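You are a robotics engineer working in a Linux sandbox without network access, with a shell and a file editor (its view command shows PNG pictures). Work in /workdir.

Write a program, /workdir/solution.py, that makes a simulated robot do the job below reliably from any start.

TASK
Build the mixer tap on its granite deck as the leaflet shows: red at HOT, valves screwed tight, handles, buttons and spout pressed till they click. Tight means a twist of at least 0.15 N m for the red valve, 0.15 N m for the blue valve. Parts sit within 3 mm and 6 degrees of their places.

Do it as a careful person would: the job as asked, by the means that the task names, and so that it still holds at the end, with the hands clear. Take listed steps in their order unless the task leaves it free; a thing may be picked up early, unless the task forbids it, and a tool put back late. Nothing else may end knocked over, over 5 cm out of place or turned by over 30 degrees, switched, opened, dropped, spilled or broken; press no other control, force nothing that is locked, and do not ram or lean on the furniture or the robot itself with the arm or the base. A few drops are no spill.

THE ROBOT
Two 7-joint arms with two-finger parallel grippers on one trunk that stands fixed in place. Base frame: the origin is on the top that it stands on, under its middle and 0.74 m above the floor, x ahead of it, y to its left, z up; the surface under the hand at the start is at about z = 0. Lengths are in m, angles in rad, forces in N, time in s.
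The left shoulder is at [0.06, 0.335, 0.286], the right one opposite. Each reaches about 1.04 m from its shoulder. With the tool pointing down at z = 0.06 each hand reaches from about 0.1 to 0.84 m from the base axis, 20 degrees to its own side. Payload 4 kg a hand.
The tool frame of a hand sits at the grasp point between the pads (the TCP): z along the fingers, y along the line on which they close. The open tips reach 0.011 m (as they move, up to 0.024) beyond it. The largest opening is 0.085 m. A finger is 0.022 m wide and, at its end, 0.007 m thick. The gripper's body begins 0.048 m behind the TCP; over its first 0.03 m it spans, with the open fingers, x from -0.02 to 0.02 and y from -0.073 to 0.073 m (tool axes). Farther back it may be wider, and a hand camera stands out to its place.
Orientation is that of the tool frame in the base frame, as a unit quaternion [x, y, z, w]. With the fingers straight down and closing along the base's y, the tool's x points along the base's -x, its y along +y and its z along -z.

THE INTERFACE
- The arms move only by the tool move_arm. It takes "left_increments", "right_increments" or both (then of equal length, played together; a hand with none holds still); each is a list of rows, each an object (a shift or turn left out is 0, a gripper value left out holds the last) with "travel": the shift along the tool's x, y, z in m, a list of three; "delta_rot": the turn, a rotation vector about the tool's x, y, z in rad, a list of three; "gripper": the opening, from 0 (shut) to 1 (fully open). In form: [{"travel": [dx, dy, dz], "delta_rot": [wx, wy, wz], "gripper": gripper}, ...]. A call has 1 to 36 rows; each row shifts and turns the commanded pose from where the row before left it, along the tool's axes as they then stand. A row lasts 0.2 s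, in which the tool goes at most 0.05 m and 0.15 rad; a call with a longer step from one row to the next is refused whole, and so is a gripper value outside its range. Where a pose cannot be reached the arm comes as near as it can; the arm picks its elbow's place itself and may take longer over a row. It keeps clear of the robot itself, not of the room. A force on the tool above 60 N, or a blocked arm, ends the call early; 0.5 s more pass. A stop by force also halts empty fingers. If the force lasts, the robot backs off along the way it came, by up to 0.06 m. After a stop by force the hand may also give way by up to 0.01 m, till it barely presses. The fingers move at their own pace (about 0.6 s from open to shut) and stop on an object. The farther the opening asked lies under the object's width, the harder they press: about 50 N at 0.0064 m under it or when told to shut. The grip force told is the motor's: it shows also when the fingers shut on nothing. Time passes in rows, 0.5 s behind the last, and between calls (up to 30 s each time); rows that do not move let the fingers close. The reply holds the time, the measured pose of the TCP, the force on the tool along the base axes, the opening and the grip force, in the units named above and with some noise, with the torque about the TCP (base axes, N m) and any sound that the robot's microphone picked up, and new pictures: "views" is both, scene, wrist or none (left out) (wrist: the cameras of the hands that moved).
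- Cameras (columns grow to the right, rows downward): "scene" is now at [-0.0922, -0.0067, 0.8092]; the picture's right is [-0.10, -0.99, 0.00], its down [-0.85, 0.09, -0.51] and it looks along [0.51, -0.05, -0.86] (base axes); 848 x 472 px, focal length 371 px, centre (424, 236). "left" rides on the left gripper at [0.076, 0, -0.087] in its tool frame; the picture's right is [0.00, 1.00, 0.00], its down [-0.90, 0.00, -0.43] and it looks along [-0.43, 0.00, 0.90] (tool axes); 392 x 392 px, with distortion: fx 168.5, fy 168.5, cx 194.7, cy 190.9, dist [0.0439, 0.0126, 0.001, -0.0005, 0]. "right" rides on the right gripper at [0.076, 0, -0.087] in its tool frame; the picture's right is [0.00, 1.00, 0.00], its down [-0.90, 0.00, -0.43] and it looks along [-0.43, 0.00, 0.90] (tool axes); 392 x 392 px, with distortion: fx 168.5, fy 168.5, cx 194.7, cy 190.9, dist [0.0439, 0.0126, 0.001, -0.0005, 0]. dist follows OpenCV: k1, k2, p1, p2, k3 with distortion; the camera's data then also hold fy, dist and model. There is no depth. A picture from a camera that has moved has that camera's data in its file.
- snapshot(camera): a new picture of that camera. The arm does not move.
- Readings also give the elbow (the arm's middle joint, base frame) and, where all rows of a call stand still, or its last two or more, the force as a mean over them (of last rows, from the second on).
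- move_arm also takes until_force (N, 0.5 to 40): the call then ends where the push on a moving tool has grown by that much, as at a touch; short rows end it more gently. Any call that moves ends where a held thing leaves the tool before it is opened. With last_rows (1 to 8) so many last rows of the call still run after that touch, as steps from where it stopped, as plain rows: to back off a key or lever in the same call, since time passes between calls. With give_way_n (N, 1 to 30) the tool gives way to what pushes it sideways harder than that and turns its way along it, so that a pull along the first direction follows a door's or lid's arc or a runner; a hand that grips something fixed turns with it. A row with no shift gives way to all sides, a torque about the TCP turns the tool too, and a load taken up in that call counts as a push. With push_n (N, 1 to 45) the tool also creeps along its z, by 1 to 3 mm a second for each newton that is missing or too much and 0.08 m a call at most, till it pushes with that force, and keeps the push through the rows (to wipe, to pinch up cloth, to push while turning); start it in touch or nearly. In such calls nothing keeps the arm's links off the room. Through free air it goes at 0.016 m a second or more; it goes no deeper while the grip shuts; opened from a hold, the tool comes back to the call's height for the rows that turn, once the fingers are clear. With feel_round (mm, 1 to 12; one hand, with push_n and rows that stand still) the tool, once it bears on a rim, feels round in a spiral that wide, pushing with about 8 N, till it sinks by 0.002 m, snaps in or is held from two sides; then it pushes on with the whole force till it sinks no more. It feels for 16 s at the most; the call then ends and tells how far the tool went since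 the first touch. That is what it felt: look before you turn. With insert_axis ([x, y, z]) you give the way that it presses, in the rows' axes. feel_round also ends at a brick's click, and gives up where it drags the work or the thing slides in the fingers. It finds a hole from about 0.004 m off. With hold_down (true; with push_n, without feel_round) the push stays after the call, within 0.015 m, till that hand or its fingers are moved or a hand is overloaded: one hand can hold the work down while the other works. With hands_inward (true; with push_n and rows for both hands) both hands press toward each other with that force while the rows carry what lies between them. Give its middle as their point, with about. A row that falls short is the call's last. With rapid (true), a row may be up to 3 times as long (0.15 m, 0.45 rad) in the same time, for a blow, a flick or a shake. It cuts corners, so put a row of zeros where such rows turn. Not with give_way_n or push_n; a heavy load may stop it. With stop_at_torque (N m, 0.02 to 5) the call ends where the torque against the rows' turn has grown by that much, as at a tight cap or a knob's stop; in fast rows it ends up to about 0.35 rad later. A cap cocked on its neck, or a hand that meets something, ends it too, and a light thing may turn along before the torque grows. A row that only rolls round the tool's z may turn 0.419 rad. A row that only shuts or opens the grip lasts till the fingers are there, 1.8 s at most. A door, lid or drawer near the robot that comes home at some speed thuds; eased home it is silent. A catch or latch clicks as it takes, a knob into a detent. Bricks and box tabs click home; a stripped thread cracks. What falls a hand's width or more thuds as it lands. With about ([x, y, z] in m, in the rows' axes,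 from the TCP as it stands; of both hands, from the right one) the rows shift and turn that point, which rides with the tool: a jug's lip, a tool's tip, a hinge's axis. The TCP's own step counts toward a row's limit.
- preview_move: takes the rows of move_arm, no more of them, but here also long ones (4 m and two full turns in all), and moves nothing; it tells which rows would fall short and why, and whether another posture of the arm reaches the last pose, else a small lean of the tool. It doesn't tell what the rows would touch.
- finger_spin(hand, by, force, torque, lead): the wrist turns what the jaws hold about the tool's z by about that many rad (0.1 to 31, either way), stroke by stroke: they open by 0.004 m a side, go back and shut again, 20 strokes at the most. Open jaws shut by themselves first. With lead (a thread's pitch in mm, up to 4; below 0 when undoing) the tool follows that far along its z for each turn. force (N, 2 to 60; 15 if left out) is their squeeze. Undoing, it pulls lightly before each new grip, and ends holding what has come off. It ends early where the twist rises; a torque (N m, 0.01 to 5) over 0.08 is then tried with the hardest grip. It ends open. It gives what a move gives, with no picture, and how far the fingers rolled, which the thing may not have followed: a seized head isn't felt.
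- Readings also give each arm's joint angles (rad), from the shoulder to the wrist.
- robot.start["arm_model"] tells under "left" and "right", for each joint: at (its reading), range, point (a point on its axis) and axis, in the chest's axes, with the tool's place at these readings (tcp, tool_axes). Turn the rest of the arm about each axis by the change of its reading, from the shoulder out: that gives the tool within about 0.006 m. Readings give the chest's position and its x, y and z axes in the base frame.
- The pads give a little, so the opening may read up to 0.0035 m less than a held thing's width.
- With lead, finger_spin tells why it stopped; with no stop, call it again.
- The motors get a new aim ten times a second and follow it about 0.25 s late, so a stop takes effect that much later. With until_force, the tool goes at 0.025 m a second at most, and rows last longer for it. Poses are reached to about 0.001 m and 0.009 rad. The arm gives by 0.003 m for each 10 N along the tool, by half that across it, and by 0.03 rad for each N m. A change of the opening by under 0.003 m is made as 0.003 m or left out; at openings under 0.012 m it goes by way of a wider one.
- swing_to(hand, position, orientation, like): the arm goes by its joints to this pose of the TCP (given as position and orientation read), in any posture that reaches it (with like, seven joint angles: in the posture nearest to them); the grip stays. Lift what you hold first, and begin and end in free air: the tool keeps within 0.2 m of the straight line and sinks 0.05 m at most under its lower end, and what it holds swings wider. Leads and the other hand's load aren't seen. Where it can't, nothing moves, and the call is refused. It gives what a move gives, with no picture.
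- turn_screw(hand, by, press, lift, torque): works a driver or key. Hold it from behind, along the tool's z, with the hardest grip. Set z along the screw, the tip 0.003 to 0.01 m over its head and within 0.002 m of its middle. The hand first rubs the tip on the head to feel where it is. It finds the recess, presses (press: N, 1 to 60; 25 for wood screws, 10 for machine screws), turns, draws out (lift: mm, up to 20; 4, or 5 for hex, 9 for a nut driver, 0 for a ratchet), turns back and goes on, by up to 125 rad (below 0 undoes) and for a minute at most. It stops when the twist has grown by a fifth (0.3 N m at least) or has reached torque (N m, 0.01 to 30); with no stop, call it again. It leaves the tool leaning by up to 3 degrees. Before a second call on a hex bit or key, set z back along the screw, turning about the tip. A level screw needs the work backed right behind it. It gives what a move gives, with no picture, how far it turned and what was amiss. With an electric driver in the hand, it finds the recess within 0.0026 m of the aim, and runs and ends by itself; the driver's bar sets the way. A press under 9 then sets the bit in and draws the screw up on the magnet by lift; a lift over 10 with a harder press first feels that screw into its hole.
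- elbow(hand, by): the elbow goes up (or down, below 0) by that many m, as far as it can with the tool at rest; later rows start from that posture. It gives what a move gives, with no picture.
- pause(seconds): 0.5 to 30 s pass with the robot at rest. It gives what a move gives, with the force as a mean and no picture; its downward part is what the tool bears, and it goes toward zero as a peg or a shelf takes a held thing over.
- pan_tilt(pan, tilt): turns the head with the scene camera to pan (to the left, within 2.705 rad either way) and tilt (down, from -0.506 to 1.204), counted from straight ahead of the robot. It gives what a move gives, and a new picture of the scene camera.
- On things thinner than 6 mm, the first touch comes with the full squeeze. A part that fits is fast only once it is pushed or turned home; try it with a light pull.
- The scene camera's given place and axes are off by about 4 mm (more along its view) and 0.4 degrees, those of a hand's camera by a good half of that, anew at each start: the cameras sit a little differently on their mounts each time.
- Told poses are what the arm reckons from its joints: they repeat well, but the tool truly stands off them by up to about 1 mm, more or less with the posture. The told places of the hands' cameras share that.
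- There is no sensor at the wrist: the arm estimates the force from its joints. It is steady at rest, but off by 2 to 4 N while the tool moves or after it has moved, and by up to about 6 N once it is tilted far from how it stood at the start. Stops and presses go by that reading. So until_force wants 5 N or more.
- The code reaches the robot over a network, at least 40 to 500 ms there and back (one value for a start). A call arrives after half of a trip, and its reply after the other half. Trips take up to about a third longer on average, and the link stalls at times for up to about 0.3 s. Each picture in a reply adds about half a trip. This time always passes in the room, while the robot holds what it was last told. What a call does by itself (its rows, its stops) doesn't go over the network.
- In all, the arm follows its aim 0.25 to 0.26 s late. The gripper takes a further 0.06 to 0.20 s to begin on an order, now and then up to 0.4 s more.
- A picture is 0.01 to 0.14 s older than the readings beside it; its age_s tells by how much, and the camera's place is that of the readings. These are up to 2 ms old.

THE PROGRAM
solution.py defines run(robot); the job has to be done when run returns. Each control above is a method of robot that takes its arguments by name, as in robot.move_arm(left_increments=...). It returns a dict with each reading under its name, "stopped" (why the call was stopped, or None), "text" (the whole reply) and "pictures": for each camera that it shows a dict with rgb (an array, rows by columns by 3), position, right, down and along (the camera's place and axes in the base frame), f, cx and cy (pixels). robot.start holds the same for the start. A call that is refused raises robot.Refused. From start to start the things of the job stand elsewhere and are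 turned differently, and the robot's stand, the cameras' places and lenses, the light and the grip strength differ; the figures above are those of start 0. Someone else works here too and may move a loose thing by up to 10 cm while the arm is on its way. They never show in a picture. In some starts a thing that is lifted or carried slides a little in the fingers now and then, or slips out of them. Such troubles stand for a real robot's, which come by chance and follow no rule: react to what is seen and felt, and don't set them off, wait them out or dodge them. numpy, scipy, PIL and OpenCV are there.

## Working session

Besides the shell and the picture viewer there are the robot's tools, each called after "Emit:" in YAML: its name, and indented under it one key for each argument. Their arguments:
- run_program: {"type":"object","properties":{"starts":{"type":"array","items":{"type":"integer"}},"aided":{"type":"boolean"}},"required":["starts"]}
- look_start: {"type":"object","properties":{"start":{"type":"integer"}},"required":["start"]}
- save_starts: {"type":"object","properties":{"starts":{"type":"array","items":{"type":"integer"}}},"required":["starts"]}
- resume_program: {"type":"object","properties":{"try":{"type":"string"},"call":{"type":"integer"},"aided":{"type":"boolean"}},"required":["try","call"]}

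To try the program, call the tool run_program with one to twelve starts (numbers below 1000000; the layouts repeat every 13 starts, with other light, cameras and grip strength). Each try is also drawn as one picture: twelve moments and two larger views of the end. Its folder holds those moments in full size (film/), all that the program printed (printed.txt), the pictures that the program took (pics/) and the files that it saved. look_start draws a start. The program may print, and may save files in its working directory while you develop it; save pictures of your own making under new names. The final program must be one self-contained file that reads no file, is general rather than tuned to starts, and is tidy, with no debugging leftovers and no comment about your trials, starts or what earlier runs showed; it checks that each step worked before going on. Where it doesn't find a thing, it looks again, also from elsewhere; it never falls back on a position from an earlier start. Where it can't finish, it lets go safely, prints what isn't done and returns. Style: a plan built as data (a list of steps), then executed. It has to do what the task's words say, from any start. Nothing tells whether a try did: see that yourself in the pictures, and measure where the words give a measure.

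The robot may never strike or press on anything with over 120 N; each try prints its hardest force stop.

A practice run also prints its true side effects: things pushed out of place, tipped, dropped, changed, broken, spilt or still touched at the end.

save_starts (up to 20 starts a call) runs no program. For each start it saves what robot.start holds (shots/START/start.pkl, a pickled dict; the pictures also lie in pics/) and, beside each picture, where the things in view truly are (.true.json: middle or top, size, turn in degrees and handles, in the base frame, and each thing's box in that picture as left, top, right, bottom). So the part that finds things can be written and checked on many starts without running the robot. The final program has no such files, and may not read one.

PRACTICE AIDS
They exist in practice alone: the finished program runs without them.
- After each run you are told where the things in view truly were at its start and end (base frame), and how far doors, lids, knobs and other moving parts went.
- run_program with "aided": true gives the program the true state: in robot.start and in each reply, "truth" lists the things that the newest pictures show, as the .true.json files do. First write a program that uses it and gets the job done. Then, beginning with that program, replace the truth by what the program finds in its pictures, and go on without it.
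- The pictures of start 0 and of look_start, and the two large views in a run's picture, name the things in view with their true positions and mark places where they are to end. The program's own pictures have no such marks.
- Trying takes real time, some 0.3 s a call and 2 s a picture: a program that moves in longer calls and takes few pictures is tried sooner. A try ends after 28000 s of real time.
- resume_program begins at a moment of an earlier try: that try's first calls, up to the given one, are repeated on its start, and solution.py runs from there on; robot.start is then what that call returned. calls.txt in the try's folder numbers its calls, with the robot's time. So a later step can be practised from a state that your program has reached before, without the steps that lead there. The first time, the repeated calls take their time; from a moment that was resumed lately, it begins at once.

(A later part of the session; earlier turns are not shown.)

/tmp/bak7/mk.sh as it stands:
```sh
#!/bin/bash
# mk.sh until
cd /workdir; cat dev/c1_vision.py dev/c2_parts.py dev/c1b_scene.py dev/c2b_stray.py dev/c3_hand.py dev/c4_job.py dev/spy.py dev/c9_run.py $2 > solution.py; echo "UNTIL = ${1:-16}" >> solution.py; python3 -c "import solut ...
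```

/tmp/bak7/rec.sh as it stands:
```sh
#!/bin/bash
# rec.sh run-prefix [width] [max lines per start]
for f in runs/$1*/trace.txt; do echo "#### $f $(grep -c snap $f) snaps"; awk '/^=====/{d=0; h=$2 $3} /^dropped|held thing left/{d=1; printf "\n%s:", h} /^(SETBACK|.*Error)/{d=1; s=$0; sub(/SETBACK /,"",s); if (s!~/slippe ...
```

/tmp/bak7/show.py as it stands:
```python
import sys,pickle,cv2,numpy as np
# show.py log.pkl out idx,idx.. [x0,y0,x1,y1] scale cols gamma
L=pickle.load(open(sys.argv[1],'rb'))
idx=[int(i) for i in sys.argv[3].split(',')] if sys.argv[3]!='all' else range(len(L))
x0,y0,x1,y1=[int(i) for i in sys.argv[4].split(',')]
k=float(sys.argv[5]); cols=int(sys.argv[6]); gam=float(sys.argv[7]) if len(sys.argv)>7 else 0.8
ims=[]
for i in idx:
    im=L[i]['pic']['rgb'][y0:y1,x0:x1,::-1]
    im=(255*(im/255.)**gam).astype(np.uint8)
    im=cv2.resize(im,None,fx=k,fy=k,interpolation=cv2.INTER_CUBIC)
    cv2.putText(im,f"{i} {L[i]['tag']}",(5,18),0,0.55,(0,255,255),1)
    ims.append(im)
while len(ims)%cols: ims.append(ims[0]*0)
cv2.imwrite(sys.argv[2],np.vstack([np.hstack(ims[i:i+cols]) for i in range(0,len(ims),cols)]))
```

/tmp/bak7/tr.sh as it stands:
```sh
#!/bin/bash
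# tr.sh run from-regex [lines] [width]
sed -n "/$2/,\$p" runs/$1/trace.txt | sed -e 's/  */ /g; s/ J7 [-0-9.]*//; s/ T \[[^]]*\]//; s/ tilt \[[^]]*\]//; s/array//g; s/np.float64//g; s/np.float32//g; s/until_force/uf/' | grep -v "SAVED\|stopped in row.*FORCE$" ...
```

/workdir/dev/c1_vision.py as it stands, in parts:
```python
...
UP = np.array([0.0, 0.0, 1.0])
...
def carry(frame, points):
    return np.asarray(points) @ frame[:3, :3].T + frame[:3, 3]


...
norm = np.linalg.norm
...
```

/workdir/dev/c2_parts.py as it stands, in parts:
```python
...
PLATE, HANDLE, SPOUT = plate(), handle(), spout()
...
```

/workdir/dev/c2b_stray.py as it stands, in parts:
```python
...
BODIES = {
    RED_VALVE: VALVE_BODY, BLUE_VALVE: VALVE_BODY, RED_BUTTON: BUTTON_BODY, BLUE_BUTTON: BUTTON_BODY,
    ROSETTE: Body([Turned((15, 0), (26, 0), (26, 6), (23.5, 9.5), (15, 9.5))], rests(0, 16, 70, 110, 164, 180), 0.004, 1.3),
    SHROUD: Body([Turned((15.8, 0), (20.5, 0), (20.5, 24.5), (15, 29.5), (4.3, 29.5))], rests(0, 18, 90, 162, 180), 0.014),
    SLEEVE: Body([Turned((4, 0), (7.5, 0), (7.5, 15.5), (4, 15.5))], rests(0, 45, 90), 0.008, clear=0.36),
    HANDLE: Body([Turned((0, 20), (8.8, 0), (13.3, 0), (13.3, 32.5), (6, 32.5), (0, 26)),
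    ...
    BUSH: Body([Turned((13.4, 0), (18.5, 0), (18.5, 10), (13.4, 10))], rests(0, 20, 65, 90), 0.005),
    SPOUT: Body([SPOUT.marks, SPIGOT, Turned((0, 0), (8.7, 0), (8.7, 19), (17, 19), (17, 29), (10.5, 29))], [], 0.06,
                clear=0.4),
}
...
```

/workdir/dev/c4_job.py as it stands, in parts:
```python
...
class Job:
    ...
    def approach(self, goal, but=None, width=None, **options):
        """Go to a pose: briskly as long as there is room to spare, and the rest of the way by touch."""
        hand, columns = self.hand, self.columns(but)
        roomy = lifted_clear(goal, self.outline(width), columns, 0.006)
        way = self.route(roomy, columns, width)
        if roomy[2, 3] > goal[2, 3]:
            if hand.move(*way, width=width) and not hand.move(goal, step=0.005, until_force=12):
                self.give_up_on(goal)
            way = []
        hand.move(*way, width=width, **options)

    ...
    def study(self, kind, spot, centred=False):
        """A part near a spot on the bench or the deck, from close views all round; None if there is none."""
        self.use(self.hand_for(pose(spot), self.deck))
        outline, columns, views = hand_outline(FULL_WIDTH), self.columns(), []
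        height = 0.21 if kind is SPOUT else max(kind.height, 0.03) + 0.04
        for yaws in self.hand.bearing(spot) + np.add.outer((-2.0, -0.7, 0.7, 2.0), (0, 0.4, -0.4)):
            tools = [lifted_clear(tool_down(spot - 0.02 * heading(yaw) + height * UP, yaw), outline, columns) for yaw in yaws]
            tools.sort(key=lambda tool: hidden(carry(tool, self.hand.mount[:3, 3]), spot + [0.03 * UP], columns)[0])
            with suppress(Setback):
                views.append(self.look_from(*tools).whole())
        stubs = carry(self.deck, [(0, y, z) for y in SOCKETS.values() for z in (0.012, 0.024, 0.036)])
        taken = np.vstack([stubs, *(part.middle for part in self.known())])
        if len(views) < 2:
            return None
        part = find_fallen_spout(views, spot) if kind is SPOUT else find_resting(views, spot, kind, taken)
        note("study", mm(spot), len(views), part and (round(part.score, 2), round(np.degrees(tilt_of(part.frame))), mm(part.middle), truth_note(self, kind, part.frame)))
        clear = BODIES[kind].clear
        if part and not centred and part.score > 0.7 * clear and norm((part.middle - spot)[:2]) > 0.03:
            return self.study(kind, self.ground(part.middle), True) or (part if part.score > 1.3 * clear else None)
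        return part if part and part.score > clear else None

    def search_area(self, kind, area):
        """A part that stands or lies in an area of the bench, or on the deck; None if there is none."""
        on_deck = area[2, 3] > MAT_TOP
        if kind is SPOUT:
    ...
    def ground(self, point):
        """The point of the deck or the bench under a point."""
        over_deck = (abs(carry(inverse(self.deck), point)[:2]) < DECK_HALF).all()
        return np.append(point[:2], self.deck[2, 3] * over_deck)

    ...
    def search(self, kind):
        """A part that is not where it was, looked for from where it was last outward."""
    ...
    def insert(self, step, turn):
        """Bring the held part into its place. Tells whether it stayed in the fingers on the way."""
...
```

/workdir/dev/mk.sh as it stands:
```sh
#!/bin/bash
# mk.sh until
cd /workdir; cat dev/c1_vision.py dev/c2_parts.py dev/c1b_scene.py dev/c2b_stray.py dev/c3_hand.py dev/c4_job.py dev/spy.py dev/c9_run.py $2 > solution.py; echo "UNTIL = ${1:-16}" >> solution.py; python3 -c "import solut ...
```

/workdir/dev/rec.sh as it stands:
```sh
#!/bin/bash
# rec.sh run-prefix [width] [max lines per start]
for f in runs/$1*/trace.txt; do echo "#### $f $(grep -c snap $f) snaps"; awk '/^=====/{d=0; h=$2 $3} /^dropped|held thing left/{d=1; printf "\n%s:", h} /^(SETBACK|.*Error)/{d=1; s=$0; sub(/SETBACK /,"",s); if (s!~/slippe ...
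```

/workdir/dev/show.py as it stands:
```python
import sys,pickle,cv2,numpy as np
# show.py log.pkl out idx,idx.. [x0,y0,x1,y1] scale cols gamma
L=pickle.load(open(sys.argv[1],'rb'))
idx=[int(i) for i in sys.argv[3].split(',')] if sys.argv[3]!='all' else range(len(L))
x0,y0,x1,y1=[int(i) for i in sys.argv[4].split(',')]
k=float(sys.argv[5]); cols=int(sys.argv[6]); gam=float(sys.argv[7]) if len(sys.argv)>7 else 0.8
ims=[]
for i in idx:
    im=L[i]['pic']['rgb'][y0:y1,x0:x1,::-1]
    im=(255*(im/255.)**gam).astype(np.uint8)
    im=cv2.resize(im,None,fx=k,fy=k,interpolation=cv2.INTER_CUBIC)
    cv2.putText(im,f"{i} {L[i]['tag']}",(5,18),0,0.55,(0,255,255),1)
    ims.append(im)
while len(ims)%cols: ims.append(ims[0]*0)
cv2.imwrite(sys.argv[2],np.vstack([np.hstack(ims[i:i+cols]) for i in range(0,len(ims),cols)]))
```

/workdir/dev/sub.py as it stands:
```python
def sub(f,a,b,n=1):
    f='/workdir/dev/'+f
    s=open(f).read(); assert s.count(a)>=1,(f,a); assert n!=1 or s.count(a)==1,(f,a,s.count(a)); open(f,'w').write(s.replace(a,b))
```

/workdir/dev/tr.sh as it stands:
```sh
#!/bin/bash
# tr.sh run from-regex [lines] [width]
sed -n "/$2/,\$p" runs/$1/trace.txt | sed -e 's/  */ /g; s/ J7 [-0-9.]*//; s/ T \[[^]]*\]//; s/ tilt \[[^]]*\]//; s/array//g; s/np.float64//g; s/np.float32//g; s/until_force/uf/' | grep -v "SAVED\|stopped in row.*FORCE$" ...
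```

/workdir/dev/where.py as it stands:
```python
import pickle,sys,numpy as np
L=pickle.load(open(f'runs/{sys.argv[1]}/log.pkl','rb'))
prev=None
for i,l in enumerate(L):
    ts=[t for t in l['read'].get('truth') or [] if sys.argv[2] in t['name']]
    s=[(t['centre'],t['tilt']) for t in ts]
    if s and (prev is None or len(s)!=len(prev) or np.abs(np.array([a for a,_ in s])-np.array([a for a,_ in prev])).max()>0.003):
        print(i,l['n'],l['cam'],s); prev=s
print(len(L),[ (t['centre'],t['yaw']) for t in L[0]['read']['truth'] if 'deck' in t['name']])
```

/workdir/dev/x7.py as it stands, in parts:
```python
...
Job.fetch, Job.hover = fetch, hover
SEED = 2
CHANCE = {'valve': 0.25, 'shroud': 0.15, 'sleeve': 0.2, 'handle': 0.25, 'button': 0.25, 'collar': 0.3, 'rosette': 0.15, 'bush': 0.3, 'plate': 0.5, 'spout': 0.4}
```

```bash
cd /workdir; dev/rec.sh 037 400 | grep -v "^$"; python3 dev/where.py 036_start80 spout | grep -v "0.098\|0.118" | cut -c1-200 | tail -5; python3 dev/where.py 036_start80 neck;  grep "^study\|^plan\|^SETB\|^dropped\|^new" runs/036_start80/trace.txt | sed -e 's/  */ /g; s/array//g; s/np.float64//g'| cut -c1-150 | head -20; grep -B4 "^study" runs/036_start80/trace.txt | grep -o "pic[0-9]*" | head -12 | tr '\n' ' '
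```

```text
#### runs/037_start82/trace.txt 2 snaps
bluebutton: !it is not in its place s.0@83 [51 29 -113]t42 s.0@87 [-0 -139 98]t42 s.66@36 [-0 -0 -0]t42 P(r c1.04 l0.35,-0.26 t0) s.73@0 [0 0 0]t0 P(r c0 l0.0,-0 t0)
spout(middle): !it is not in its place s.69@93 [0 0 2 ]t93 s.72@93 [0 -0 2 ]t93 P(l c14.05 l-0.01,-0.01 t93) s.61@93 [-0 2 0]t94 s.67@94 [-0 2 0]t94 P(l c3.17 l-0.68,0.78 t0) P(r c0.41 l-0.05,0 t0)
109 [([0.459, 0.005, 0.062], 69.0)]
51 708 right [([0.439, 0.177, 0.048], 60)]
109 [([0.459, 0.005, 0.062], 69.0)]
plan left cost 0.41 lean -0.05 -0.0 to tilt 0 [459.2 4.6 104.4] room 77.3
dropped 6
SETBACK it is not in its place
study [324.2 355. 0. ] 4 None
study [352.4 191.4 0. ] 4 ((0.42), 61, ([434.7, 174.8, 49.9]), '')
study [434.7 174.8 0. ] 4 None
study [350.8 185. 0. ] 4 ((0.43), 61, ([434.6, 175.3, 48.7]), '')
study [434.6 175.3 0. ] 4 None
study [458.9 0.7 73.4] 4 ((0.13), 110, ([487.8, 53.1, 72.2]), '')
study [349.2 189.2 0. ] 4 ((0.32), 62, ([434.6, 176.5, 50.9]), 'TRUE [-0.3 -1.9 1.9] yaw -5 tilt 60')
study [434.6 176.5 0. ] 4 None
study [351.4 193.1 0. ] 4 ((0.33), 62, ([433.5, 167.7, 44. ]), 'TRUE [-2. 10.9 2.1] yaw 10 tilt 60')
study [433.5 167.7 0. ] 4 None
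study [325.1 352. 0. ] 4 None
study [349.9 184.1 0. ] 4 ((0.38), 61, ([434.7, 175.1, 47.7]), 'TRUE [-1.5 1.8 2.7] yaw 1 tilt 60')
study [434.7 175.1 0. ] 4 None
pic9 pic10 pic11 pic12 pic13 pic14 pic15 pic16 pic17 pic18 pic19 pic20 
```

```bash
cd /workdir; for f in runs/029*/trace.txt runs/03*/trace.txt; do sed -n '/===== spout/,$p' $f | grep "^study.*TRUE" | sed -e 's/np.float64//g; s/array//g' | python3 -c "
import sys,re
import numpy as np
for l in sys.stdin:
    s=float(re.search(r'\(\(?(-?[\d.]+)\)?,',l).group(1)); e=np.array(re.search(r'TRUE \[([^\]]*)\]',l).group(1).split(),float)
    print(s,round(np.linalg.norm(e)))"; done | sort -n | awk '{printf "%s:%s ",$1,$2}'; python3 dev/show.py runs/036_start80/log.pkl v/k80a.png 13,14,15,16,17,18,19,20 0,0,392,330 0.95 4
```

```text
0.11:1372 0.12:143 0.12:143 0.13:1474 0.16:155 0.17:180 0.32:3 0.33:11 0.38:4 0.43:3 0.43:5 0.44:1 0.44:2 0.44:5 0.46:2 0.47:1 0.47:2 0.47:2 0.47:2 0.48:1 0.48:11 0.48:2 0.48:2 0.48:2 0.48:2 0.48:2 0.48:2 0.48:3 0.48:4 0.49:2 0.49:2 0.49:2 0.49:2 0.49:3 0.49:4 0.5:2 0.5:2 0.5:4 0.5:8 0.5:8 0.51:1 0.51:1 0.51:2 0.51:4 0.52:1 0.52:1 0.52:1 0.52:1 0.52:1 0.52:1 0.52:2 0.52:2 0.52:2 0.52:2 0.52:3 0.52:7 0.53:1 0.53:2 0.53:3 0.53:3 0.54:1 0.54:2 0.54:4 0.55:1 0.55:4 0.56:1 0.56:1 0.56:1 0.56:2 0.56:2 0.56:2 0.56:3 0.57:1 0.57:1 0.57:1 0.57:1 0.57:1 0.57:3 0.58:1 0.58:1 0.58:3 0.58:3 0.59:1 0.59:3 0.59:3 0.59:3 0.6:1 0.6:3 0.61:3 0.62:1 0.62:2 0.63:1 0.64:1 0.64:2 0.64:2 0.64:3 0.65:1 0.65:2 0.66:1 0.66:2 0.66:2 0.66:2 0.67:1 0.67:2 0.67:3 0.68:1 0.68:2 0.69:2 0.7:2 0.71:1 0.72:1 0.72:2 0.74:1 0.75:1 0.77:1 0.81:1 
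```

View /workdir/v/k80a.png

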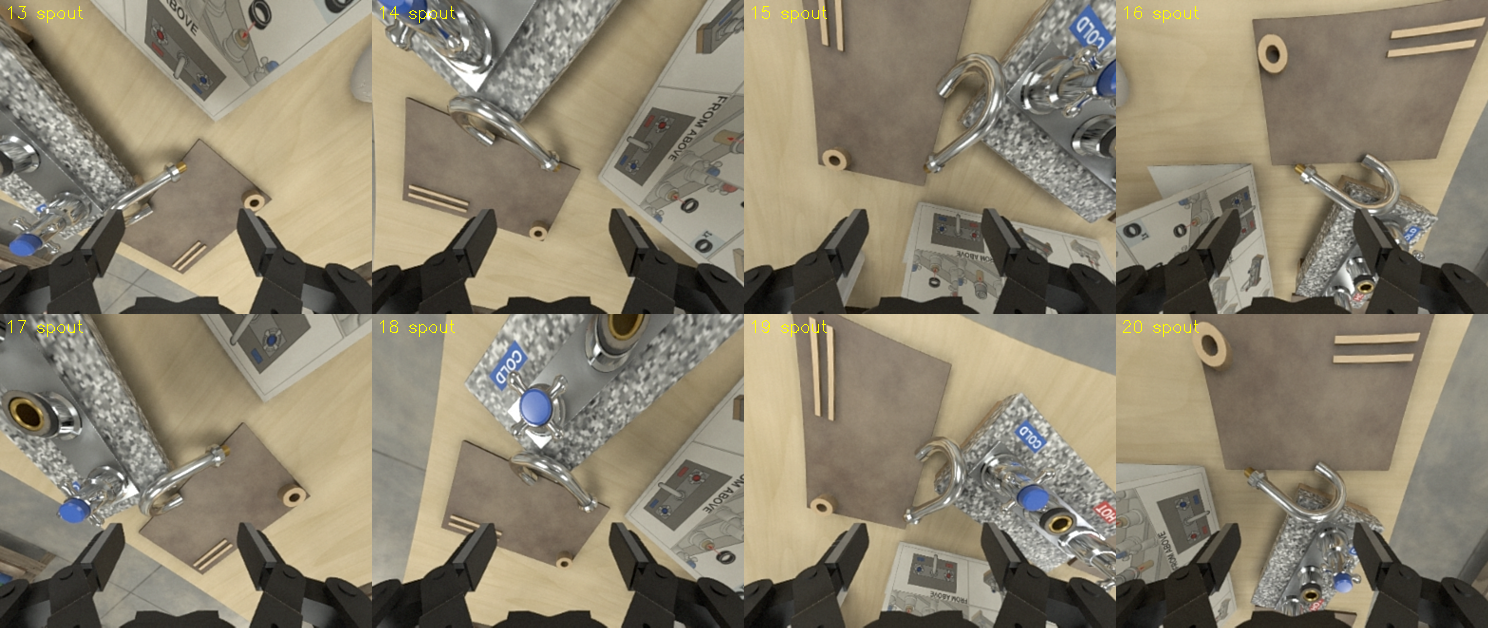

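```bash
cd /workdir; python3 - <<'E'
import sys; sys.path.insert(0,'/workdir/dev')
from sub import sub
J='c4_job.py'
sub(J,'''        clear = BODIES[kind].clear
        if part and not centred and part.score > 0.7 * clear and norm((part.middle - spot)[:2]) > 0.03:
            return self.study(kind, self.ground(part.middle), True) or (part if part.score > 1.3 * clear else None)
        return part if part and part.score > clear else None
''','''        clear = BODIES[kind].clear
        if part is None or part.score < 0.7 * clear:
            return None
        centre = self.ground(carry(part.frame, 0.015 * UP) if kind is SPOUT else part.middle)
        if not centred and norm((centre - spot)[:2]) > 0.03:
            return self.study(kind, centre, True) or (part if part.score > 1.3 * clear else None)
        return part if part.score > clear else None
''')
sub('c2b_stray.py',''', [], 0.06,
                clear=0.4),''',''', [], 0.06),''')
E
dev/mk.sh 16 dev/x7.py
```

```text
(no output)
```

Emit:
resume_program:
  try: "034_start80"
  call: 587
  aided: true

```text
start 80: the program ran to its end; ended at 1505 s after 109 calls; force stops 0; side effects: none; picture: runs/038_start80/film.png
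truly, at the start (base frame, m): granite tap deck middle [0.459, 0.005, 0.062], turned 69.0 degrees; cover plate middle [0.445, -0.396, 0.022], turned 173.0 degrees; flat rosette middle [0.572, -0.28, 0.014], turned 83.0 degrees; bell shroud middle [0.565, 0.217, 0.024], turned 90.0 degrees; spline sleeve middle [0.565, 0.285, 0.017], turned 90.0 degrees; flat rosette middle [0.498, -0.271, 0.014], turned 83.0 degrees; bell shroud middle [0.495, 0.217, 0.024], turned 90.0 degrees; spline sleeve middle [0.505, 0.285, 0.017], turned 90.0 degrees; tall spout collar middle [0.415, -0.272, 0.024], turned 83.0 degrees; spout bush middle [0.341, -0.298, 0.014], turned 83.0 degrees; red valve middle [0.493, -0.337, 0.04], turned 83.0 degrees; cross handle middle [0.42, 0.225, 0.026], turned 90.0 degrees; red button middle [0.505, 0.35, 0.018], turned 90.0 degrees; blue valve middle [0.562, -0.345, 0.04], turned 83.0 degrees; cross handle middle [0.34, 0.225, 0.026], turned 90.0 degrees; blue button middle [0.562, 0.35, 0.018], turned 90.0 degrees
truly, at the end (base frame, m): granite tap deck middle [0.459, 0.005, 0.062], turned 69.0 degrees; cover plate middle [0.459, 0.004, 0.078], turned -112.0 degrees; flat rosette middle [0.426, -0.079, 0.088], turned 130.0 degrees; bell shroud middle [0.427, -0.08, 0.108], turned -20.0 degrees; flat rosette middle [0.493, 0.089, 0.088], turned 130.0 degrees; bell shroud middle [0.493, 0.089, 0.108], turned -20.0 degrees; tall spout collar middle [0.46, 0.005, 0.098], turned -69.0 degrees; spout bush middle [0.459, 0.004, 0.118], turned 150.0 degrees; cross handle middle [0.426, -0.079, 0.14], turned 68.0 degrees; red button middle [0.426, -0.079, 0.159], turned -21.0 degrees; cross handle middle [0.492, 0.089, 0.14], turned 69.0 degrees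; blue button middle [0.492, 0.089, 0.159], turned 9.0 degrees; swan neck spout middle [0.499, -0.011, 0.184], turned 68.0 degrees; valve board middle [0.453, -0.332, 0.012], turned 83.0 degrees
resumed /workdir/state/036_start80_587.npy 0.0
```

```bash
cd /workdir; dev/rec.sh 038 400 | grep -v "^$"; sed -i 's/^SEED = 2/SEED = 3/' dev/x7.py; dev/mk.sh 16 dev/x7.py
```

```text
#### runs/038_start80/trace.txt 1 snaps
spout(middle): !it is not in its place s s.45@63 [0 0 1]t63 P(r c2.18 l0.35,-0.67 t0) P(r c0.63 l-0.05,-0 t0)
```

Emit:
run_program:
  starts: [88,89,90,91,92,93,94,95]
  aided: true

```text
start 88: the program ran to its end; ended at 1511 s after 757 calls; force stops 0; side effects: none; picture: runs/039_start88/film.png
truly, at the start (base frame, m): granite tap deck middle [0.475, 0.042, 0.062], turned 93.0 degrees; cover plate middle [0.505, -0.333, 0.022], turned 176.0 degrees; flat rosette middle [0.626, -0.211, 0.014], turned 86.0 degrees; bell shroud middle [0.614, 0.273, 0.024], turned 89.0 degrees; spline sleeve middle [0.616, 0.341, 0.017], turned 89.0 degrees; flat rosette middle [0.551, -0.205, 0.014], turned 86.0 degrees; bell shroud middle [0.544, 0.274, 0.024], turned 89.0 degrees; spline sleeve middle [0.556, 0.342, 0.017], turned 89.0 degrees; tall spout collar middle [0.469, -0.21, 0.024], turned 86.0 degrees; spout bush middle [0.396, -0.239, 0.014], turned 86.0 degrees; red valve middle [0.549, -0.271, 0.04], turned 86.0 degrees; cross handle middle [0.469, 0.284, 0.026], turned 89.0 degrees; red button middle [0.558, 0.407, 0.018], turned 89.0 degrees; blue valve middle [0.619, -0.276, 0.04], turned 86.0 degrees; cross handle middle [0.39, 0.286, 0.026], turned 89.0 degrees; blue button middle [0.615, 0.406, 0.018], turned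 89.0 degrees
truly, at the end (base frame, m): granite tap deck middle [0.475, 0.042, 0.062], turned 93.0 degrees; cover plate middle [0.475, 0.041, 0.078], turned -87.0 degrees; flat rosette middle [0.479, -0.048, 0.088], turned 180.0 degrees; bell shroud middle [0.48, -0.048, 0.108], turned -33.0 degrees; flat rosette middle [0.472, 0.132, 0.088], turned 151.0 degrees; bell shroud middle [0.471, 0.132, 0.108], turned 1.0 degrees; tall spout collar middle [0.475, 0.041, 0.098], turned 149.0 degrees; spout bush middle [0.476, 0.041, 0.118], turned 29.0 degrees; cross handle middle [0.479, -0.048, 0.14], turned 92.0 degrees; red button middle [0.479, -0.048, 0.159], turned 1.0 degrees; cross handle middle [0.471, 0.132, 0.14], turned 93.0 degrees; blue button middle [0.471, 0.132, 0.159], turned 1.0 degrees; swan neck spout middle [0.517, 0.044, 0.184], turned 93.0 degrees; handle board middle [0.501, 0.345, 0.016], turned 89.0 degrees

start 89: the program ran to its end; ended at 1235 s after 601 calls; force stops 1, the hardest at 66 N; side effects: mixer spout on the floor; picture: runs/039_start89/film.png
truly, at the start (base frame, m): granite tap deck middle [0.484, -0.128, 0.062], turned 128.0 degrees; cover plate middle [0.692, -0.405, 0.022], turned -137.0 degrees; flat rosette middle [0.684, -0.232, 0.014], turned 133.0 degrees; bell shroud middle [0.387, 0.058, 0.024], turned 135.0 degrees; spline sleeve middle [0.339, 0.106, 0.017], turned 135.0 degrees; flat rosette middle [0.629, -0.284, 0.014], turned 133.0 degrees; bell shroud middle [0.338, 0.009, 0.024], turned 135.0 degrees; spline sleeve middle [0.297, 0.064, 0.017], turned 135.0 degrees; tall spout collar middle [0.577, -0.348, 0.024], turned 133.0 degrees; spout bush middle [0.551, -0.422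, 0.014], turned 133.0 degrees; red valve middle [0.677, -0.33, 0.04], turned 133.0 degrees; cross handle middle [0.279, -0.039, 0.026], turned 135.0 degrees; red button middle [0.251, 0.11, 0.018], turned 135.0 degrees; blue valve middle [0.728, -0.282, 0.04], turned 133.0 degrees; cross handle middle [0.223, -0.095, 0.026], turned 135.0 degrees; blue button middle [0.291, 0.15, 0.018], turned 135.0 degrees
truly, at the end (base frame, m): granite tap deck middle [0.484, -0.128, 0.062], turned 128.0 degrees; cover plate middle [0.484, -0.128, 0.078], turned 128.0 degrees; flat rosette middle [0.539, -0.199, 0.088], turned 70.0 degrees; bell shroud middle [0.539, -0.199, 0.108], turned -20.0 degrees; flat rosette middle [0.43, -0.057, 0.088], turned 135.0 degrees; bell shroud middle [0.429, -0.057, 0.108], turned 128.0 degrees; tall spout collar middle [0.484, -0.128, 0.098], turned 99.0 degrees; spout bush middle [0.484, -0.128, 0.118], turned 129.0 degrees; cross handle middle [0.539, -0.2, 0.14], turned 38.0 degrees; red button middle [0.539, -0.2, 0.159], turned 8.0 degrees; cross handle middle [0.429, -0.057, 0.14], turned 38.0 degrees; blue button middle [0.429, -0.057, 0.159], turned 38.0 degrees; swan neck spout middle [0.43, 0.005, -0.726], turned -32.0 degrees; mixer tap leaflet middle [0.318, -0.463, 0.133], turned 135.0 degrees
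tion.py", line 1835, in next_part
    self.recover(missing)
    ~~~~~~~~~~~~^^^^^^^^^
  File "solution.py", line 1639, in recover
    part = self.search(kind)
  File "solution.py", line 1635, in search
    raise Stuck(f"the {kind.name}: it is not found")
<run_path>.Stuck: the spout: it is not found

start 90: the program ran to its end; ended at 1157 s after 644 calls; force stops 0; side effects: none; picture: runs/039_start90/film.png
truly, at the start (base frame, m): granite tap deck middle [0.427, -0.119, 0.062], turned 126.0 degrees; cover plate middle [0.721, -0.336, 0.022], turned -131.0 degrees; flat rosette middle [0.696, -0.165, 0.014], turned 139.0 degrees; bell shroud middle [0.373, 0.136, 0.024], turned 135.0 degrees; spline sleeve middle [0.325, 0.184, 0.017], turned 135.0 degrees; flat rosette middle [0.647, -0.221, 0.014], turned 139.0 degrees; bell shroud middle [0.323, 0.087, 0.024], turned 135.0 degrees; spline sleeve middle [0.282, 0.142, 0.017], turned 135.0 degrees; tall spout collar middle [0.601, -0.29, 0.024], turned 139.0 degrees; spout bush middle [0.581, -0.366, 0.014], turned 139.0 degrees; red valve middle [0.698, -0.263, 0.04], turned 139.0 degrees; cross handle middle [0.264, 0.04, 0.026], turned 135.0 degrees; red button middle [0.237, 0.189, 0.018], turned 135.0 degrees; blue valve middle [0.744, -0.21, 0.04], turned 139.0 degrees; cross handle middle [0.207, -0.016, 0.026], turned 135.0 degrees; blue button middle [0.277, 0.229, 0.018], turned 135.0 degrees
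truly, at the end (base frame, m): granite tap deck middle [0.427, -0.119, 0.062], turned 126.0 degrees; cover plate middle [0.428, -0.119, 0.078], turned 126.0 degrees; flat rosette middle [0.481, -0.191, 0.088], turned 97.0 degrees; bell shroud middle [0.481, -0.191, 0.108], turned -59.0 degrees; spline sleeve middle [0.325, 0.184, 0.017], turned 135.0 degrees; flat rosette middle [0.374, -0.046, 0.088], turned -125.0 degrees; bell shroud middle [0.367, -0.044, 0.129], turned -159.0 degrees; spline sleeve middle [0.282, 0.142, 0.017], turned 135.0 degrees; tall spout collar middle [0.601, -0.29, 0.024], turned 139.0 degrees; spout bush middle [0.581, -0.366, 0.014], turned 139.0 degrees; red valve middle [0.48, -0.191, 0.116], turned 9.0 degrees; cross handle middle [0.264, 0.04, 0.026], turned 135.0 degrees; red button middle [0.237, 0.188, 0.018], turned 135.0 degrees; cross handle middle [0.207, -0.016, 0.026], turned 135.0 degrees; blue button middle [0.277, 0.229, 0.018], turned 135.0 degrees; swan neck spout middle [0.145, 0.091, 0.091], turned 134.0 degrees
.carry_out(step)
    ~~~~~~~~~~~~~^^^^^^
  File "solution.py", line 2102, in carry_out
    self.persist(step, self.fit, step)
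    ~~~~~~~~~~~~^^^^^^^^^^^^^^^^^^^^^^
  File "solution.py", line 2093, in persist
    raise Stuck(f"{aim}: {trouble}")
<run_path>.Stuck: shroud (cold): it does not lie down

start 91: the program ran to its end; ended at 1487 s after 725 calls; force stops 0; side effects: none; picture: runs/039_start91/film.png
truly, at the start (base frame, m): granite tap deck middle [0.437, -0.135, 0.062], turned 124.0 degrees; cover plate middle [0.725, -0.352, 0.022], turned -139.0 degrees; flat rosette middle [0.723, -0.18, 0.014], turned 131.0 degrees; bell shroud middle [0.368, 0.144, 0.024], turned 133.0 degrees; spline sleeve middle [0.322, 0.193, 0.017], turned 133.0 degrees; flat rosette middle [0.667, -0.229, 0.014], turned 131.0 degrees; bell shroud middle [0.317, 0.096, 0.024], turned 133.0 degrees; spline sleeve middle [0.278, 0.152, 0.017], turned 133.0 degrees; tall spout collar middle [0.612, -0.291, 0.024], turned 131.0 degrees; spout bush middle [0.582, -0.363, 0.014], turned 131.0 degrees; red valve middle [0.712, -0.277, 0.04], turned 131.0 degrees; cross handle middle [0.257, 0.05, 0.026], turned 133.0 degrees; red button middle [0.234, 0.199, 0.018], turned 133.0 degrees; blue valve middle [0.765, -0.231, 0.04], turned 131.0 degrees; cross handle middle [0.199, -0.005, 0.026], turned 133.0 degrees; blue button middle [0.275, 0.238, 0.018], turned 133.0 degrees
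truly, at the end (base frame, m): granite tap deck middle [0.437, -0.135, 0.062], turned 124.0 degrees; cover plate middle [0.437, -0.135, 0.078], turned 124.0 degrees; flat rosette middle [0.488, -0.209, 0.088], turned 89.0 degrees; bell shroud middle [0.488, -0.209, 0.108], turned -7.0 degrees; flat rosette middle [0.387, -0.06, 0.088], turned -146.0 degrees; bell shroud middle [0.386, -0.061, 0.108], turned 156.0 degrees; tall spout collar middle [0.438, -0.134, 0.098], turned 107.0 degrees; spout bush middle [0.437, -0.134, 0.118], turned 93.0 degrees; cross handle middle [0.488, -0.209, 0.14], turned 34.0 degrees; red button middle [0.488, -0.209, 0.159], turned -29.0 degrees; cross handle middle [0.386, -0.061, 0.14], turned 124.0 degrees; blue button middle [0.386, -0.061, 0.159], turned 156.0 degrees; swan neck spout middle [0.472, -0.111, 0.184], turned 125.0 degrees; mixer tap leaflet middle [0.336, -0.361, 0.133], turned 133.0 degrees

start 92: the program ran to its end; ended at 527 s after 287 calls; force stops 0; side effects: none; picture: runs/039_start92/film.png
truly, at the start (base frame, m): granite tap deck middle [0.441, -0.174, 0.062], turned 134.0 degrees; cover plate middle [0.712, -0.401, 0.022], turned -126.0 degrees; flat rosette middle [0.673, -0.233, 0.014], turned 144.0 degrees; bell shroud middle [0.374, 0.062, 0.024], turned 133.0 degrees; spline sleeve middle [0.327, 0.112, 0.017], turned 133.0 degrees; flat rosette middle [0.628, -0.294, 0.014], turned 144.0 degrees; bell shroud middle [0.323, 0.014, 0.024], turned 133.0 degrees; spline sleeve middle [0.283, 0.071, 0.017], turned 133.0 degrees; tall spout collar middle [0.589, -0.366, 0.024], turned 144.0 degrees; spout bush middle [0.575, -0.443, 0.014], turned 144.0 degrees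; red valve middle [0.683, -0.33, 0.04], turned 144.0 degrees; cross handle middle [0.263, -0.031, 0.026], turned 133.0 degrees; red button middle [0.239, 0.118, 0.018], turned 133.0 degrees; blue valve middle [0.725, -0.274, 0.04], turned 144.0 degrees; cross handle middle [0.205, -0.087, 0.026], turned 133.0 degrees; blue button middle [0.28, 0.157, 0.018], turned 133.0 degrees
truly, at the end (base frame, m): granite tap deck middle [0.441, -0.174, 0.062], turned 134.0 degrees; cover plate middle [0.441, -0.174, 0.078], turned 134.0 degrees; flat rosette middle [0.727, -0.263, 0.014], turned 146.0 degrees; bell shroud middle [0.374, 0.062, 0.024], turned 133.0 degrees; spline sleeve middle [0.327, 0.112, 0.017], turned 133.0 degrees; flat rosette middle [0.68, -0.323, 0.014], turned 149.0 degrees; bell shroud middle [0.323, 0.014, 0.024], turned 133.0 degrees; spline sleeve middle [0.283, 0.071, 0.017], turned 133.0 degrees; tall spout collar middle [0.647, -0.402, 0.024], turned 142.0 degrees; spout bush middle [0.636, -0.475, 0.014], turned 145.0 degrees; red valve middle [0.74, -0.316, 0.024], turned 108.0 degrees; cross handle middle [0.263, -0.031, 0.026], turned 133.0 degrees; red button middle [0.239, 0.118, 0.018], turned 133.0 degrees; blue valve middle [0.781, -0.302, 0.04], turned 145.0 degrees; cross handle middle [0.205, -0.087, 0.026], turned 133.0 degrees; blue button middle [0.28, 0.157, 0.018], turned 133.0 degrees
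ry_out(step)
    ~~~~~~~~~~~~~^^^^^^
  File "solution.py", line 2102, in carry_out
    self.persist(step, self.fit, step)
    ~~~~~~~~~~~~^^^^^^^^^^^^^^^^^^^^^^
  File "solution.py", line 2093, in persist
    raise Stuck(f"{aim}: {trouble}")
<run_path>.Stuck: red valve (hot): it is not where it was

start 93: the program ran to its end; ended at 1466 s after 708 calls; force stops 0; side effects: none; picture: runs/039_start93/film.png
truly, at the start (base frame, m): granite tap deck middle [0.459, 0.005, 0.062], turned 69.0 degrees; cover plate middle [0.445, -0.396, 0.022], turned 173.0 degrees; flat rosette middle [0.572, -0.28, 0.014], turned 83.0 degrees; bell shroud middle [0.565, 0.217, 0.024], turned 90.0 degrees; spline sleeve middle [0.565, 0.285, 0.017], turned 90.0 degrees; flat rosette middle [0.498, -0.271, 0.014], turned 83.0 degrees; bell shroud middle [0.495, 0.217, 0.024], turned 90.0 degrees; spline sleeve middle [0.505, 0.285, 0.017], turned 90.0 degrees; tall spout collar middle [0.415, -0.272, 0.024], turned 83.0 degrees; spout bush middle [0.341, -0.298, 0.014], turned 83.0 degrees; red valve middle [0.493, -0.337, 0.04], turned 83.0 degrees; cross handle middle [0.42, 0.225, 0.026], turned 90.0 degrees; red button middle [0.505, 0.35, 0.018], turned 90.0 degrees; blue valve middle [0.562, -0.345, 0.04], turned 83.0 degrees; cross handle middle [0.34, 0.225, 0.026], turned 90.0 degrees; blue button middle [0.562, 0.35, 0.018], turned 90.0 degrees
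truly, at the end (base frame, m): granite tap deck middle [0.459, 0.005, 0.062], turned 69.0 degrees; cover plate middle [0.459, 0.005, 0.078], turned -111.0 degrees; flat rosette middle [0.427, -0.079, 0.088], turned 131.0 degrees; bell shroud middle [0.427, -0.079, 0.108], turned -21.0 degrees; flat rosette middle [0.492, 0.089, 0.088], turned 130.0 degrees; bell shroud middle [0.492, 0.088, 0.108], turned -21.0 degrees; tall spout collar middle [0.46, 0.005, 0.098], turned -134.0 degrees; spout bush middle [0.459, 0.005, 0.118], turned 130.0 degrees; cross handle middle [0.426, -0.079, 0.14], turned 69.0 degrees; red button middle [0.426, -0.079, 0.159], turned -11.0 degrees; cross handle middle [0.492, 0.089, 0.14], turned 69.0 degrees; blue button middle [0.492, 0.089, 0.159], turned 20.0 degrees; swan neck spout middle [0.499, -0.011, 0.184], turned 68.0 degrees; valve board middle [0.453, -0.332, 0.012], turned 83.0 degrees

start 94: the program ran to its end; ended at 1324 s after 683 calls; force stops 0; side effects: none; picture: runs/039_start94/film.png
truly, at the start (base frame, m): granite tap deck middle [0.454, -0.142, 0.062], turned 125.0 degrees; cover plate middle [0.74, -0.372, 0.022], turned -138.0 degrees; flat rosette middle [0.737, -0.2, 0.014], turned 132.0 degrees; bell shroud middle [0.395, 0.12, 0.024], turned 131.0 degrees; spline sleeve middle [0.35, 0.171, 0.017], turned 131.0 degrees; flat rosette middle [0.681, -0.25, 0.014], turned 132.0 degrees; bell shroud middle [0.342, 0.074, 0.024], turned 131.0 degrees; spline sleeve middle [0.305, 0.131, 0.017], turned 131.0 degrees; tall spout collar middle [0.627, -0.312, 0.024], turned 132.0 degrees; spout bush middle [0.598, -0.385, 0.014], turned 132.0 degrees; red valve middle [0.727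, -0.297, 0.04], turned 132.0 degrees; cross handle middle [0.28, 0.03, 0.026], turned 131.0 degrees; red button middle [0.262, 0.18, 0.018], turned 131.0 degrees; blue valve middle [0.779, -0.251, 0.04], turned 132.0 degrees; cross handle middle [0.22, -0.023, 0.026], turned 131.0 degrees; blue button middle [0.305, 0.218, 0.018], turned 131.0 degrees
truly, at the end (base frame, m): granite tap deck middle [0.454, -0.142, 0.062], turned 125.0 degrees; cover plate middle [0.453, -0.142, 0.078], turned 125.0 degrees; flat rosette middle [0.505, -0.217, 0.088], turned 94.0 degrees; bell shroud middle [0.506, -0.216, 0.108], turned 49.0 degrees; flat rosette middle [0.402, -0.069, 0.088], turned -145.0 degrees; bell shroud middle [0.402, -0.069, 0.108], turned -175.0 degrees; tall spout collar middle [0.454, -0.143, 0.098], turned 95.0 degrees; spout bush middle [0.454, -0.142, 0.118], turned 125.0 degrees; cross handle middle [0.505, -0.216, 0.14], turned 35.0 degrees; red button middle [0.505, -0.216, 0.159], turned 23.0 degrees; cross handle middle [0.402, -0.069, 0.14], turned 125.0 degrees; blue button middle [0.402, -0.069, 0.159], turned 154.0 degrees; swan neck spout middle [0.489, -0.118, 0.184], turned 125.0 degrees; mixer tap leaflet middle [0.268, -0.3, 0.133], turned 133.0 degrees

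start 95: the program ran to its end; ended at 1101 s after 493 calls; force stops 0; side effects: none; picture: runs/039_start95/film.png
truly, at the start (base frame, m): granite tap deck middle [0.429, -0.1, 0.062], turned 137.0 degrees; cover plate middle [0.739, -0.392, 0.022], turned -135.0 degrees; flat rosette middle [0.726, -0.22, 0.014], turned 135.0 degrees; bell shroud middle [0.387, 0.129, 0.024], turned 135.0 degrees; spline sleeve middle [0.339, 0.177, 0.017], turned 135.0 degrees; flat rosette middle [0.673, -0.273, 0.014], turned 135.0 degrees; bell shroud middle [0.338, 0.079, 0.024], turned 135.0 degrees; spline sleeve middle [0.297, 0.134, 0.017], turned 135.0 degrees; tall spout collar middle [0.623, -0.339, 0.024], turned 135.0 degrees; spout bush middle [0.598, -0.413, 0.014], turned 135.0 degrees; red valve middle [0.722, -0.318, 0.04], turned 135.0 degrees; cross handle middle [0.279, 0.032, 0.026], turned 135.0 degrees; red button middle [0.251, 0.18, 0.018], turned 135.0 degrees; blue valve middle [0.771, -0.269, 0.04], turned 135.0 degrees; cross handle middle [0.223, -0.025, 0.026], turned 135.0 degrees; blue button middle [0.291, 0.221, 0.018], turned 135.0 degrees
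truly, at the end (base frame, m): granite tap deck middle [0.429, -0.1, 0.062], turned 137.0 degrees; cover plate middle [0.429, -0.1, 0.078], turned 137.0 degrees; flat rosette middle [0.497, -0.161, 0.088], turned 78.0 degrees; bell shroud middle [0.496, -0.161, 0.108], turned 47.0 degrees; flat rosette middle [0.364, -0.038, 0.088], turned 107.0 degrees; bell shroud middle [0.363, -0.039, 0.108], turned 137.0 degrees; tall spout collar middle [0.429, -0.101, 0.098], turned 137.0 degrees; spout bush middle [0.429, -0.1, 0.118], turned 122.0 degrees; cross handle middle [0.495, -0.161, 0.14], turned 48.0 degrees; red button middle [0.495, -0.161, 0.159], turned 17.0 degrees; cross handle middle [0.363, -0.039, 0.14], turned 47.0 degrees; blue button middle [0.363, -0.039, 0.159], turned 20.0 degrees; swan neck spout middle [0.458, -0.069, 0.184], turned 137.0 degrees; mixer tap leaflet middle [0.257, -0.285, 0.133], turned 135.0 degrees
```

```bash
cd /workdir; grep -c "^dropped\|held thing left" runs/039*/trace.txt | cut -d/ -f2,3 | tr '\n' ' '; dev/rec.sh 039_start89 330 12 | grep -v "^$" | tail -2; dev/rec.sh 039_start90 330 12 | grep -v "^$"| tail -2; dev/rec.sh 039_start92 400 12 | grep -v "^$"; grep -B6 -A1 "limit at 60\|above 60\|60 N" runs/039_start89/trace.txt | sed -e 's/  */ /g; s/ J7 [-0-9.]*//; s/ T \[[^]]*\]//; s/until_force/uf/' | cut -c1-170
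```

```text
039_start88/trace.txt:5 039_start89/trace.txt:1 039_start90/trace.txt:4 039_start91/trace.txt:5 039_start92/trace.txt:2 039_start93/trace.txt:3 039_start94/trace.txt:6 039_start95/trace.txt:2 #### runs/039_start89/trace.txt 4 snaps
redvalve: !it slipped in the fingers s.58@0 [-0 -0 -0]t0 P(r c0.17 l0.0,0 t0) !it is not in its place s.12@108 s.16@115 s.09@29 s.14@130
shroud(hot): s.06@87 [81 3 68]t0 s.41@89 [-0 -0 -0]t90 s.55@90 [-0 0 -0]t90 P(r c3.27 l-0.59,0.81 t0) s.57@0 [-0 0 -0]t0 P(r c0.16 l0.0,0 t0)
shroud(cold): !it does not lie down !it does not lie down !it does not lie down !it does not lie down !it does not lie down !it does not lie down !it does not lie down !it does not lie down !it does not lie down !it does not lie down !it does not lie down !it does not lie down !it does not lie down !it does not lie down
#### runs/039_start92/trace.txt 0 snaps
coverplate: !it is not in its place P(r c0.61 l-0.38,0 t0) !it is not where it was s.5@0 [0 0 0 ]t0 s.55@0 [0 0 0]t0 P(r c0.13 l0.0,0 t0)
redvalve: s.07@113 [1 51 44]t80 s.38@72 [-0 0 -2]t80 s.58@0 [-41 -12 -15]t80 P(r c0.79 l0.16,0.16 t0) !it is not where it was s.57@0 [-40 -12 -16 ]t80 P(r c0.79 l0.16,0.16 t0) !it is not where it was s.55@0 [-40 -12 -15]t80 P(r c0.79 l0.16,0.16 t0) !it is not where it was s.58@0 [-40 -12 -15]t80 P(r c0.79 l0.16,0.16 t0) !it is not where it was s.57@0 [-40 -12 -15]t80 P(r c0.79 l0.16,0.16 t0) !it i
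```

```bash
cd /workdir; dev/tr.sh 039_start89 "===== spout" 32 190;  echo; dev/tr.sh 039_start90 "===== shroud (cold" 34 150 | sed -n '8,34p'
```

```text
===== spout (middle)
406 820.2 R 5 [ 483. -129. 380.6] yaw 157.5 F [0.0, 0.6, -0.3] w 0.0297 0.0 
407 827.8 R swing_to [ 420.2 -539.9 399.7] yaw -118.8 F [-0.3, 2.3, 0.8] w 0.0297 0.1 
409 832.1 L 17 [85.0] [460.5 -96.6 274.8] yaw 127.8 F [-0.1, -0.3, 0.8] w 0.0851 0.1 pic84 
411 834.0 L 5 [85.0] [429.4 -56.8 153.8] yaw 127.8 F [-0.3, -1.0, 0.2] w 0.0851 0.0 pic85 
413 836.0 L 5 [85.0] [ 540.6 -199.5 155.2] yaw 127.8 F [-1.4, -1.0, -0.2] w 0.0851 0.2 pic86 
415 837.8 L 5 [85.0] [ 484.8 -128.2 154.1] yaw 98.9 F [0.9, -0.8, 0.0] w 0.0851 0.1 pic87 
417 840.4 L 9 [85.0] [ 484.2 -128.8 153.9] yaw 156.3 F [-0.1, -1.0, 1.5] w 0.0851 0.1 pic88 
419 843.3 L 10 [85.0] [ 484.3 -128.6 181.2] yaw -146.3 F [0.1, 0.2, -0.3] w 0.0851 0.0 pic89 
421 846.2 L 10 [85.0] [ 484.5 -127.6 168.6] yaw 156.1 F [1.0, -0.4, -0.2] w 0.0851 0.0 pic90 
423 848.4 L 7 [85.0] [ 484.4 -127.8 168.4] yaw 127.5 F [-0.1, -1.9, 2.4] w 0.0851 0.2 pic91 
425 850.3 L 5 [85.0] [ 484.4 -127.5 168.7] yaw 127.8 F [0.6, -1.3, 0.0] w 0.0851 0.1 pic92 
427 852.2 L 5 [85.0] [ 483.8 -128.6 168.4] yaw 127.6 F [0.1, -1.3, 0.1] w 0.0851 0.1 pic93 
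plan left cost 0.77 lean -0.05 0.0 to tilt 0 [ 483.8 -128.1 104.4] room 75.5
430 858.9 L 15 [85.0] [ 66. 124.4 189.6] yaw 132.9 F [-0.3, -0.2, -0.3] w 0.0851 0.0 pic94 
432 860.8 L 5 [85.0] [162.4 22.1 188.4] yaw 133.2 F [-0.5, 0.6, 1.3] w 0.0851 0.1 pic95 
A [ 1.9 -3.6 -0.4] r[-0.2 1.1 44.7] 0.54
433 864.1 L 13 [37.0] [190.2 46.5 204.1] yaw 45.5 F [0.2, -0.3, 1.9] w 0.0367 0.1 pic96 
B [-0. 0.8 -0.1] r[-0.5 0. -0.2] 0.41 AB [0.1 0.1 0.3] r[-0.6 -0.6 7. ] 0.4
truth 
434 867.6 L 14 {'uf': 10} [191.1 46. 134. ] yaw 45.7 F [1.2, 0.1, 1.5] w 0.0367 0.0 
435 868.5 L 1 [191.2 46.2 131.1] yaw 46.2 F [-0.4, -0.2, 2.0] w 0.0367 0.0 
436 869.7 L 1 [0.0] [191.2 46.1 131.3] yaw 46.2 F [-0.5, -0.5, 2.9] w 0.0206 46.9 
437 870.8 L 2 [190.9 46.4 161.5] yaw 46.2 F [0.5, -1.3, -2.2] w 0.0206 47.0 
438 876.8 L 27 [ 483.2 -128.4 254.1] yaw -142.4 F [-0.3, -2.6, -1.1] w 0.0206 47.1 pic97 
deck [-1.4 0.7 -0.2] r[ 0. -0. -0.7]
439 880.0 L 11 [ 480.9 -128.4 353.4] yaw -141.9 F [-1.6, -2.1, -3.3] w 0.0206 46.2 
441 884.3 R 17 [85.0] [ 561.4 -230.8 188.5] yaw -52.2 F [0.1, 0.8, 1.3] w 0.0847 0.1 pic98 
442 885.6 R 3 [ 590.9 -270. 304.4] yaw -50.2 F [-0.2, 1.1, 0.8] w 0.0847 0.0 
443 886.6 R 2 [ 590.2 -269.2 379.9] yaw -46.9 F [-0.5, 0.1, 0.3] w 0.0847 0.1 
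444 889.8 R swing_to [ 420.1 -539.7 399.3] yaw -118.7 F [-0.1, 0.5, -1.5] w 0.0847 0.2 
watch 1.25 0 [ 1.6 -0.9 -0.1] r[-0. 0. 2.] None 

333 769.6 R 7 {'uf': 10} [323.7 87. 38.2] yaw -134.7 F [-0.1, -0.4, 0.4] w 0.0573 0.0 
334 770.4 R 1 [323.7 86.9 35.4] yaw -134.7 F [-0.2, -1.0, -0.4] w 0.0573 0.1 
335 771.5 R 1 [0.0] [324.2 86.8 35.5] yaw -134.8 F [-1.4, -0.6, 0.0] w 0.0408 42.6 
336 772.5 R 2 [324.5 86.7 65.2] yaw -134.8 F [0.7, -0.8, -0.9] w 0.0408 42.8 
337 775.7 R 10 [47.0] [373.9 -47.2 180.6] yaw -83.8 F [-1.4, 0.3, -0.5] w 0.0467 0.0 
338 777.9 R 1 [0.0] [373.9 -47.2 180.6] yaw -83.8 F [-1.4, 0.4, -0.5] w 0.0 34.7 
dropped 8
339 778.7 R 1 [373.9 -47.2 180.6] yaw -83.8 F [-1.4, 0.3, -0.4] w 0.0 34.1 pic89 
340 780.2 R 1 [57.0] [373.9 -47.2 180.6] yaw -83.8 F [-1.4, 0.3, -0.6] w 0.0575 0.1 
341 781.9 R 5 [373.7 -47.2 230.9] yaw -83.8 F [-1.5, -0.4, 0.3] w 0.0575 0.0 pic90 
deck [-0.8 0.5 -0.4] r[ 0. 0. -4.4]
seen 0.35
342 783.6 R 2 [12.0] [373.5 -46.5 182.7] yaw -83.8 F [1.7, 0.9, 1.6] w 0.0125 0.0 
343 785.1 R 4 {'uf': 12} [374.5 -47.2 171.1] yaw -83.8 F [-1.9, -4.6, 11.9] w 0.0127 1.7 
344 785.9 R 1 [12.0] [374.6 -47.2 171. ] yaw -83.8 F [-1.8, -4.6, 11.7] w 0.0125 1.1 
345 787.2 R 9 {'uf': 6} [374.5 -47.6 170.8] yaw -83.8 F [-1.3, -1.2, 0.7] w 0.0125 0.4 
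touched 42.3
346 788.6 R 5 {'uf': 8} [374.3 -46.4 170.7] yaw -83.8 F [-0.5, -1.1, 1.3] w 0.0125 0.3 
pressed 22.2
347 789.4 R 1 [12.0] [374.3 -46.4 170.4] yaw -83.9 F [-0.6, -3.9, 7.6] w 0.0125 0.5 
348 790.3 R 1 [372.7 -47.2 180.3] yaw -83.9 F [0.7, -2.2, -0.3] w 0.0125 0.0 
349 791.7 R 3 [12.0] [373.6 -46.3 182.2] yaw -83.8 F [-0.2, 0.6, 1.5] w 0.0125 0.0 
350 793.2 R 4 {'uf': 12} [374.2 -46.4 170.3] yaw -84.4 F [-0.5, 2.1, 12.0] w 0.0125 0.5 
351 794.1 R 1 [12.0] [374.2 -46.4 170.3] yaw -84.4 F [-0.5, 2.2, 12.0] w 0.0125 0.7 
352 795.3 R 9 {'uf': 6} [374.2 -46.7 170.5] yaw -84.4 F [-0.3, 1.6, 2.8] w 0.0125 0.2 
touched 42.0
353 797.0 R 7 {'uf': 14} [374.2 -46.6 170.6] yaw -84.4 F [-0.7, 0.8, 2.4] w 0.0125 0.1 
```

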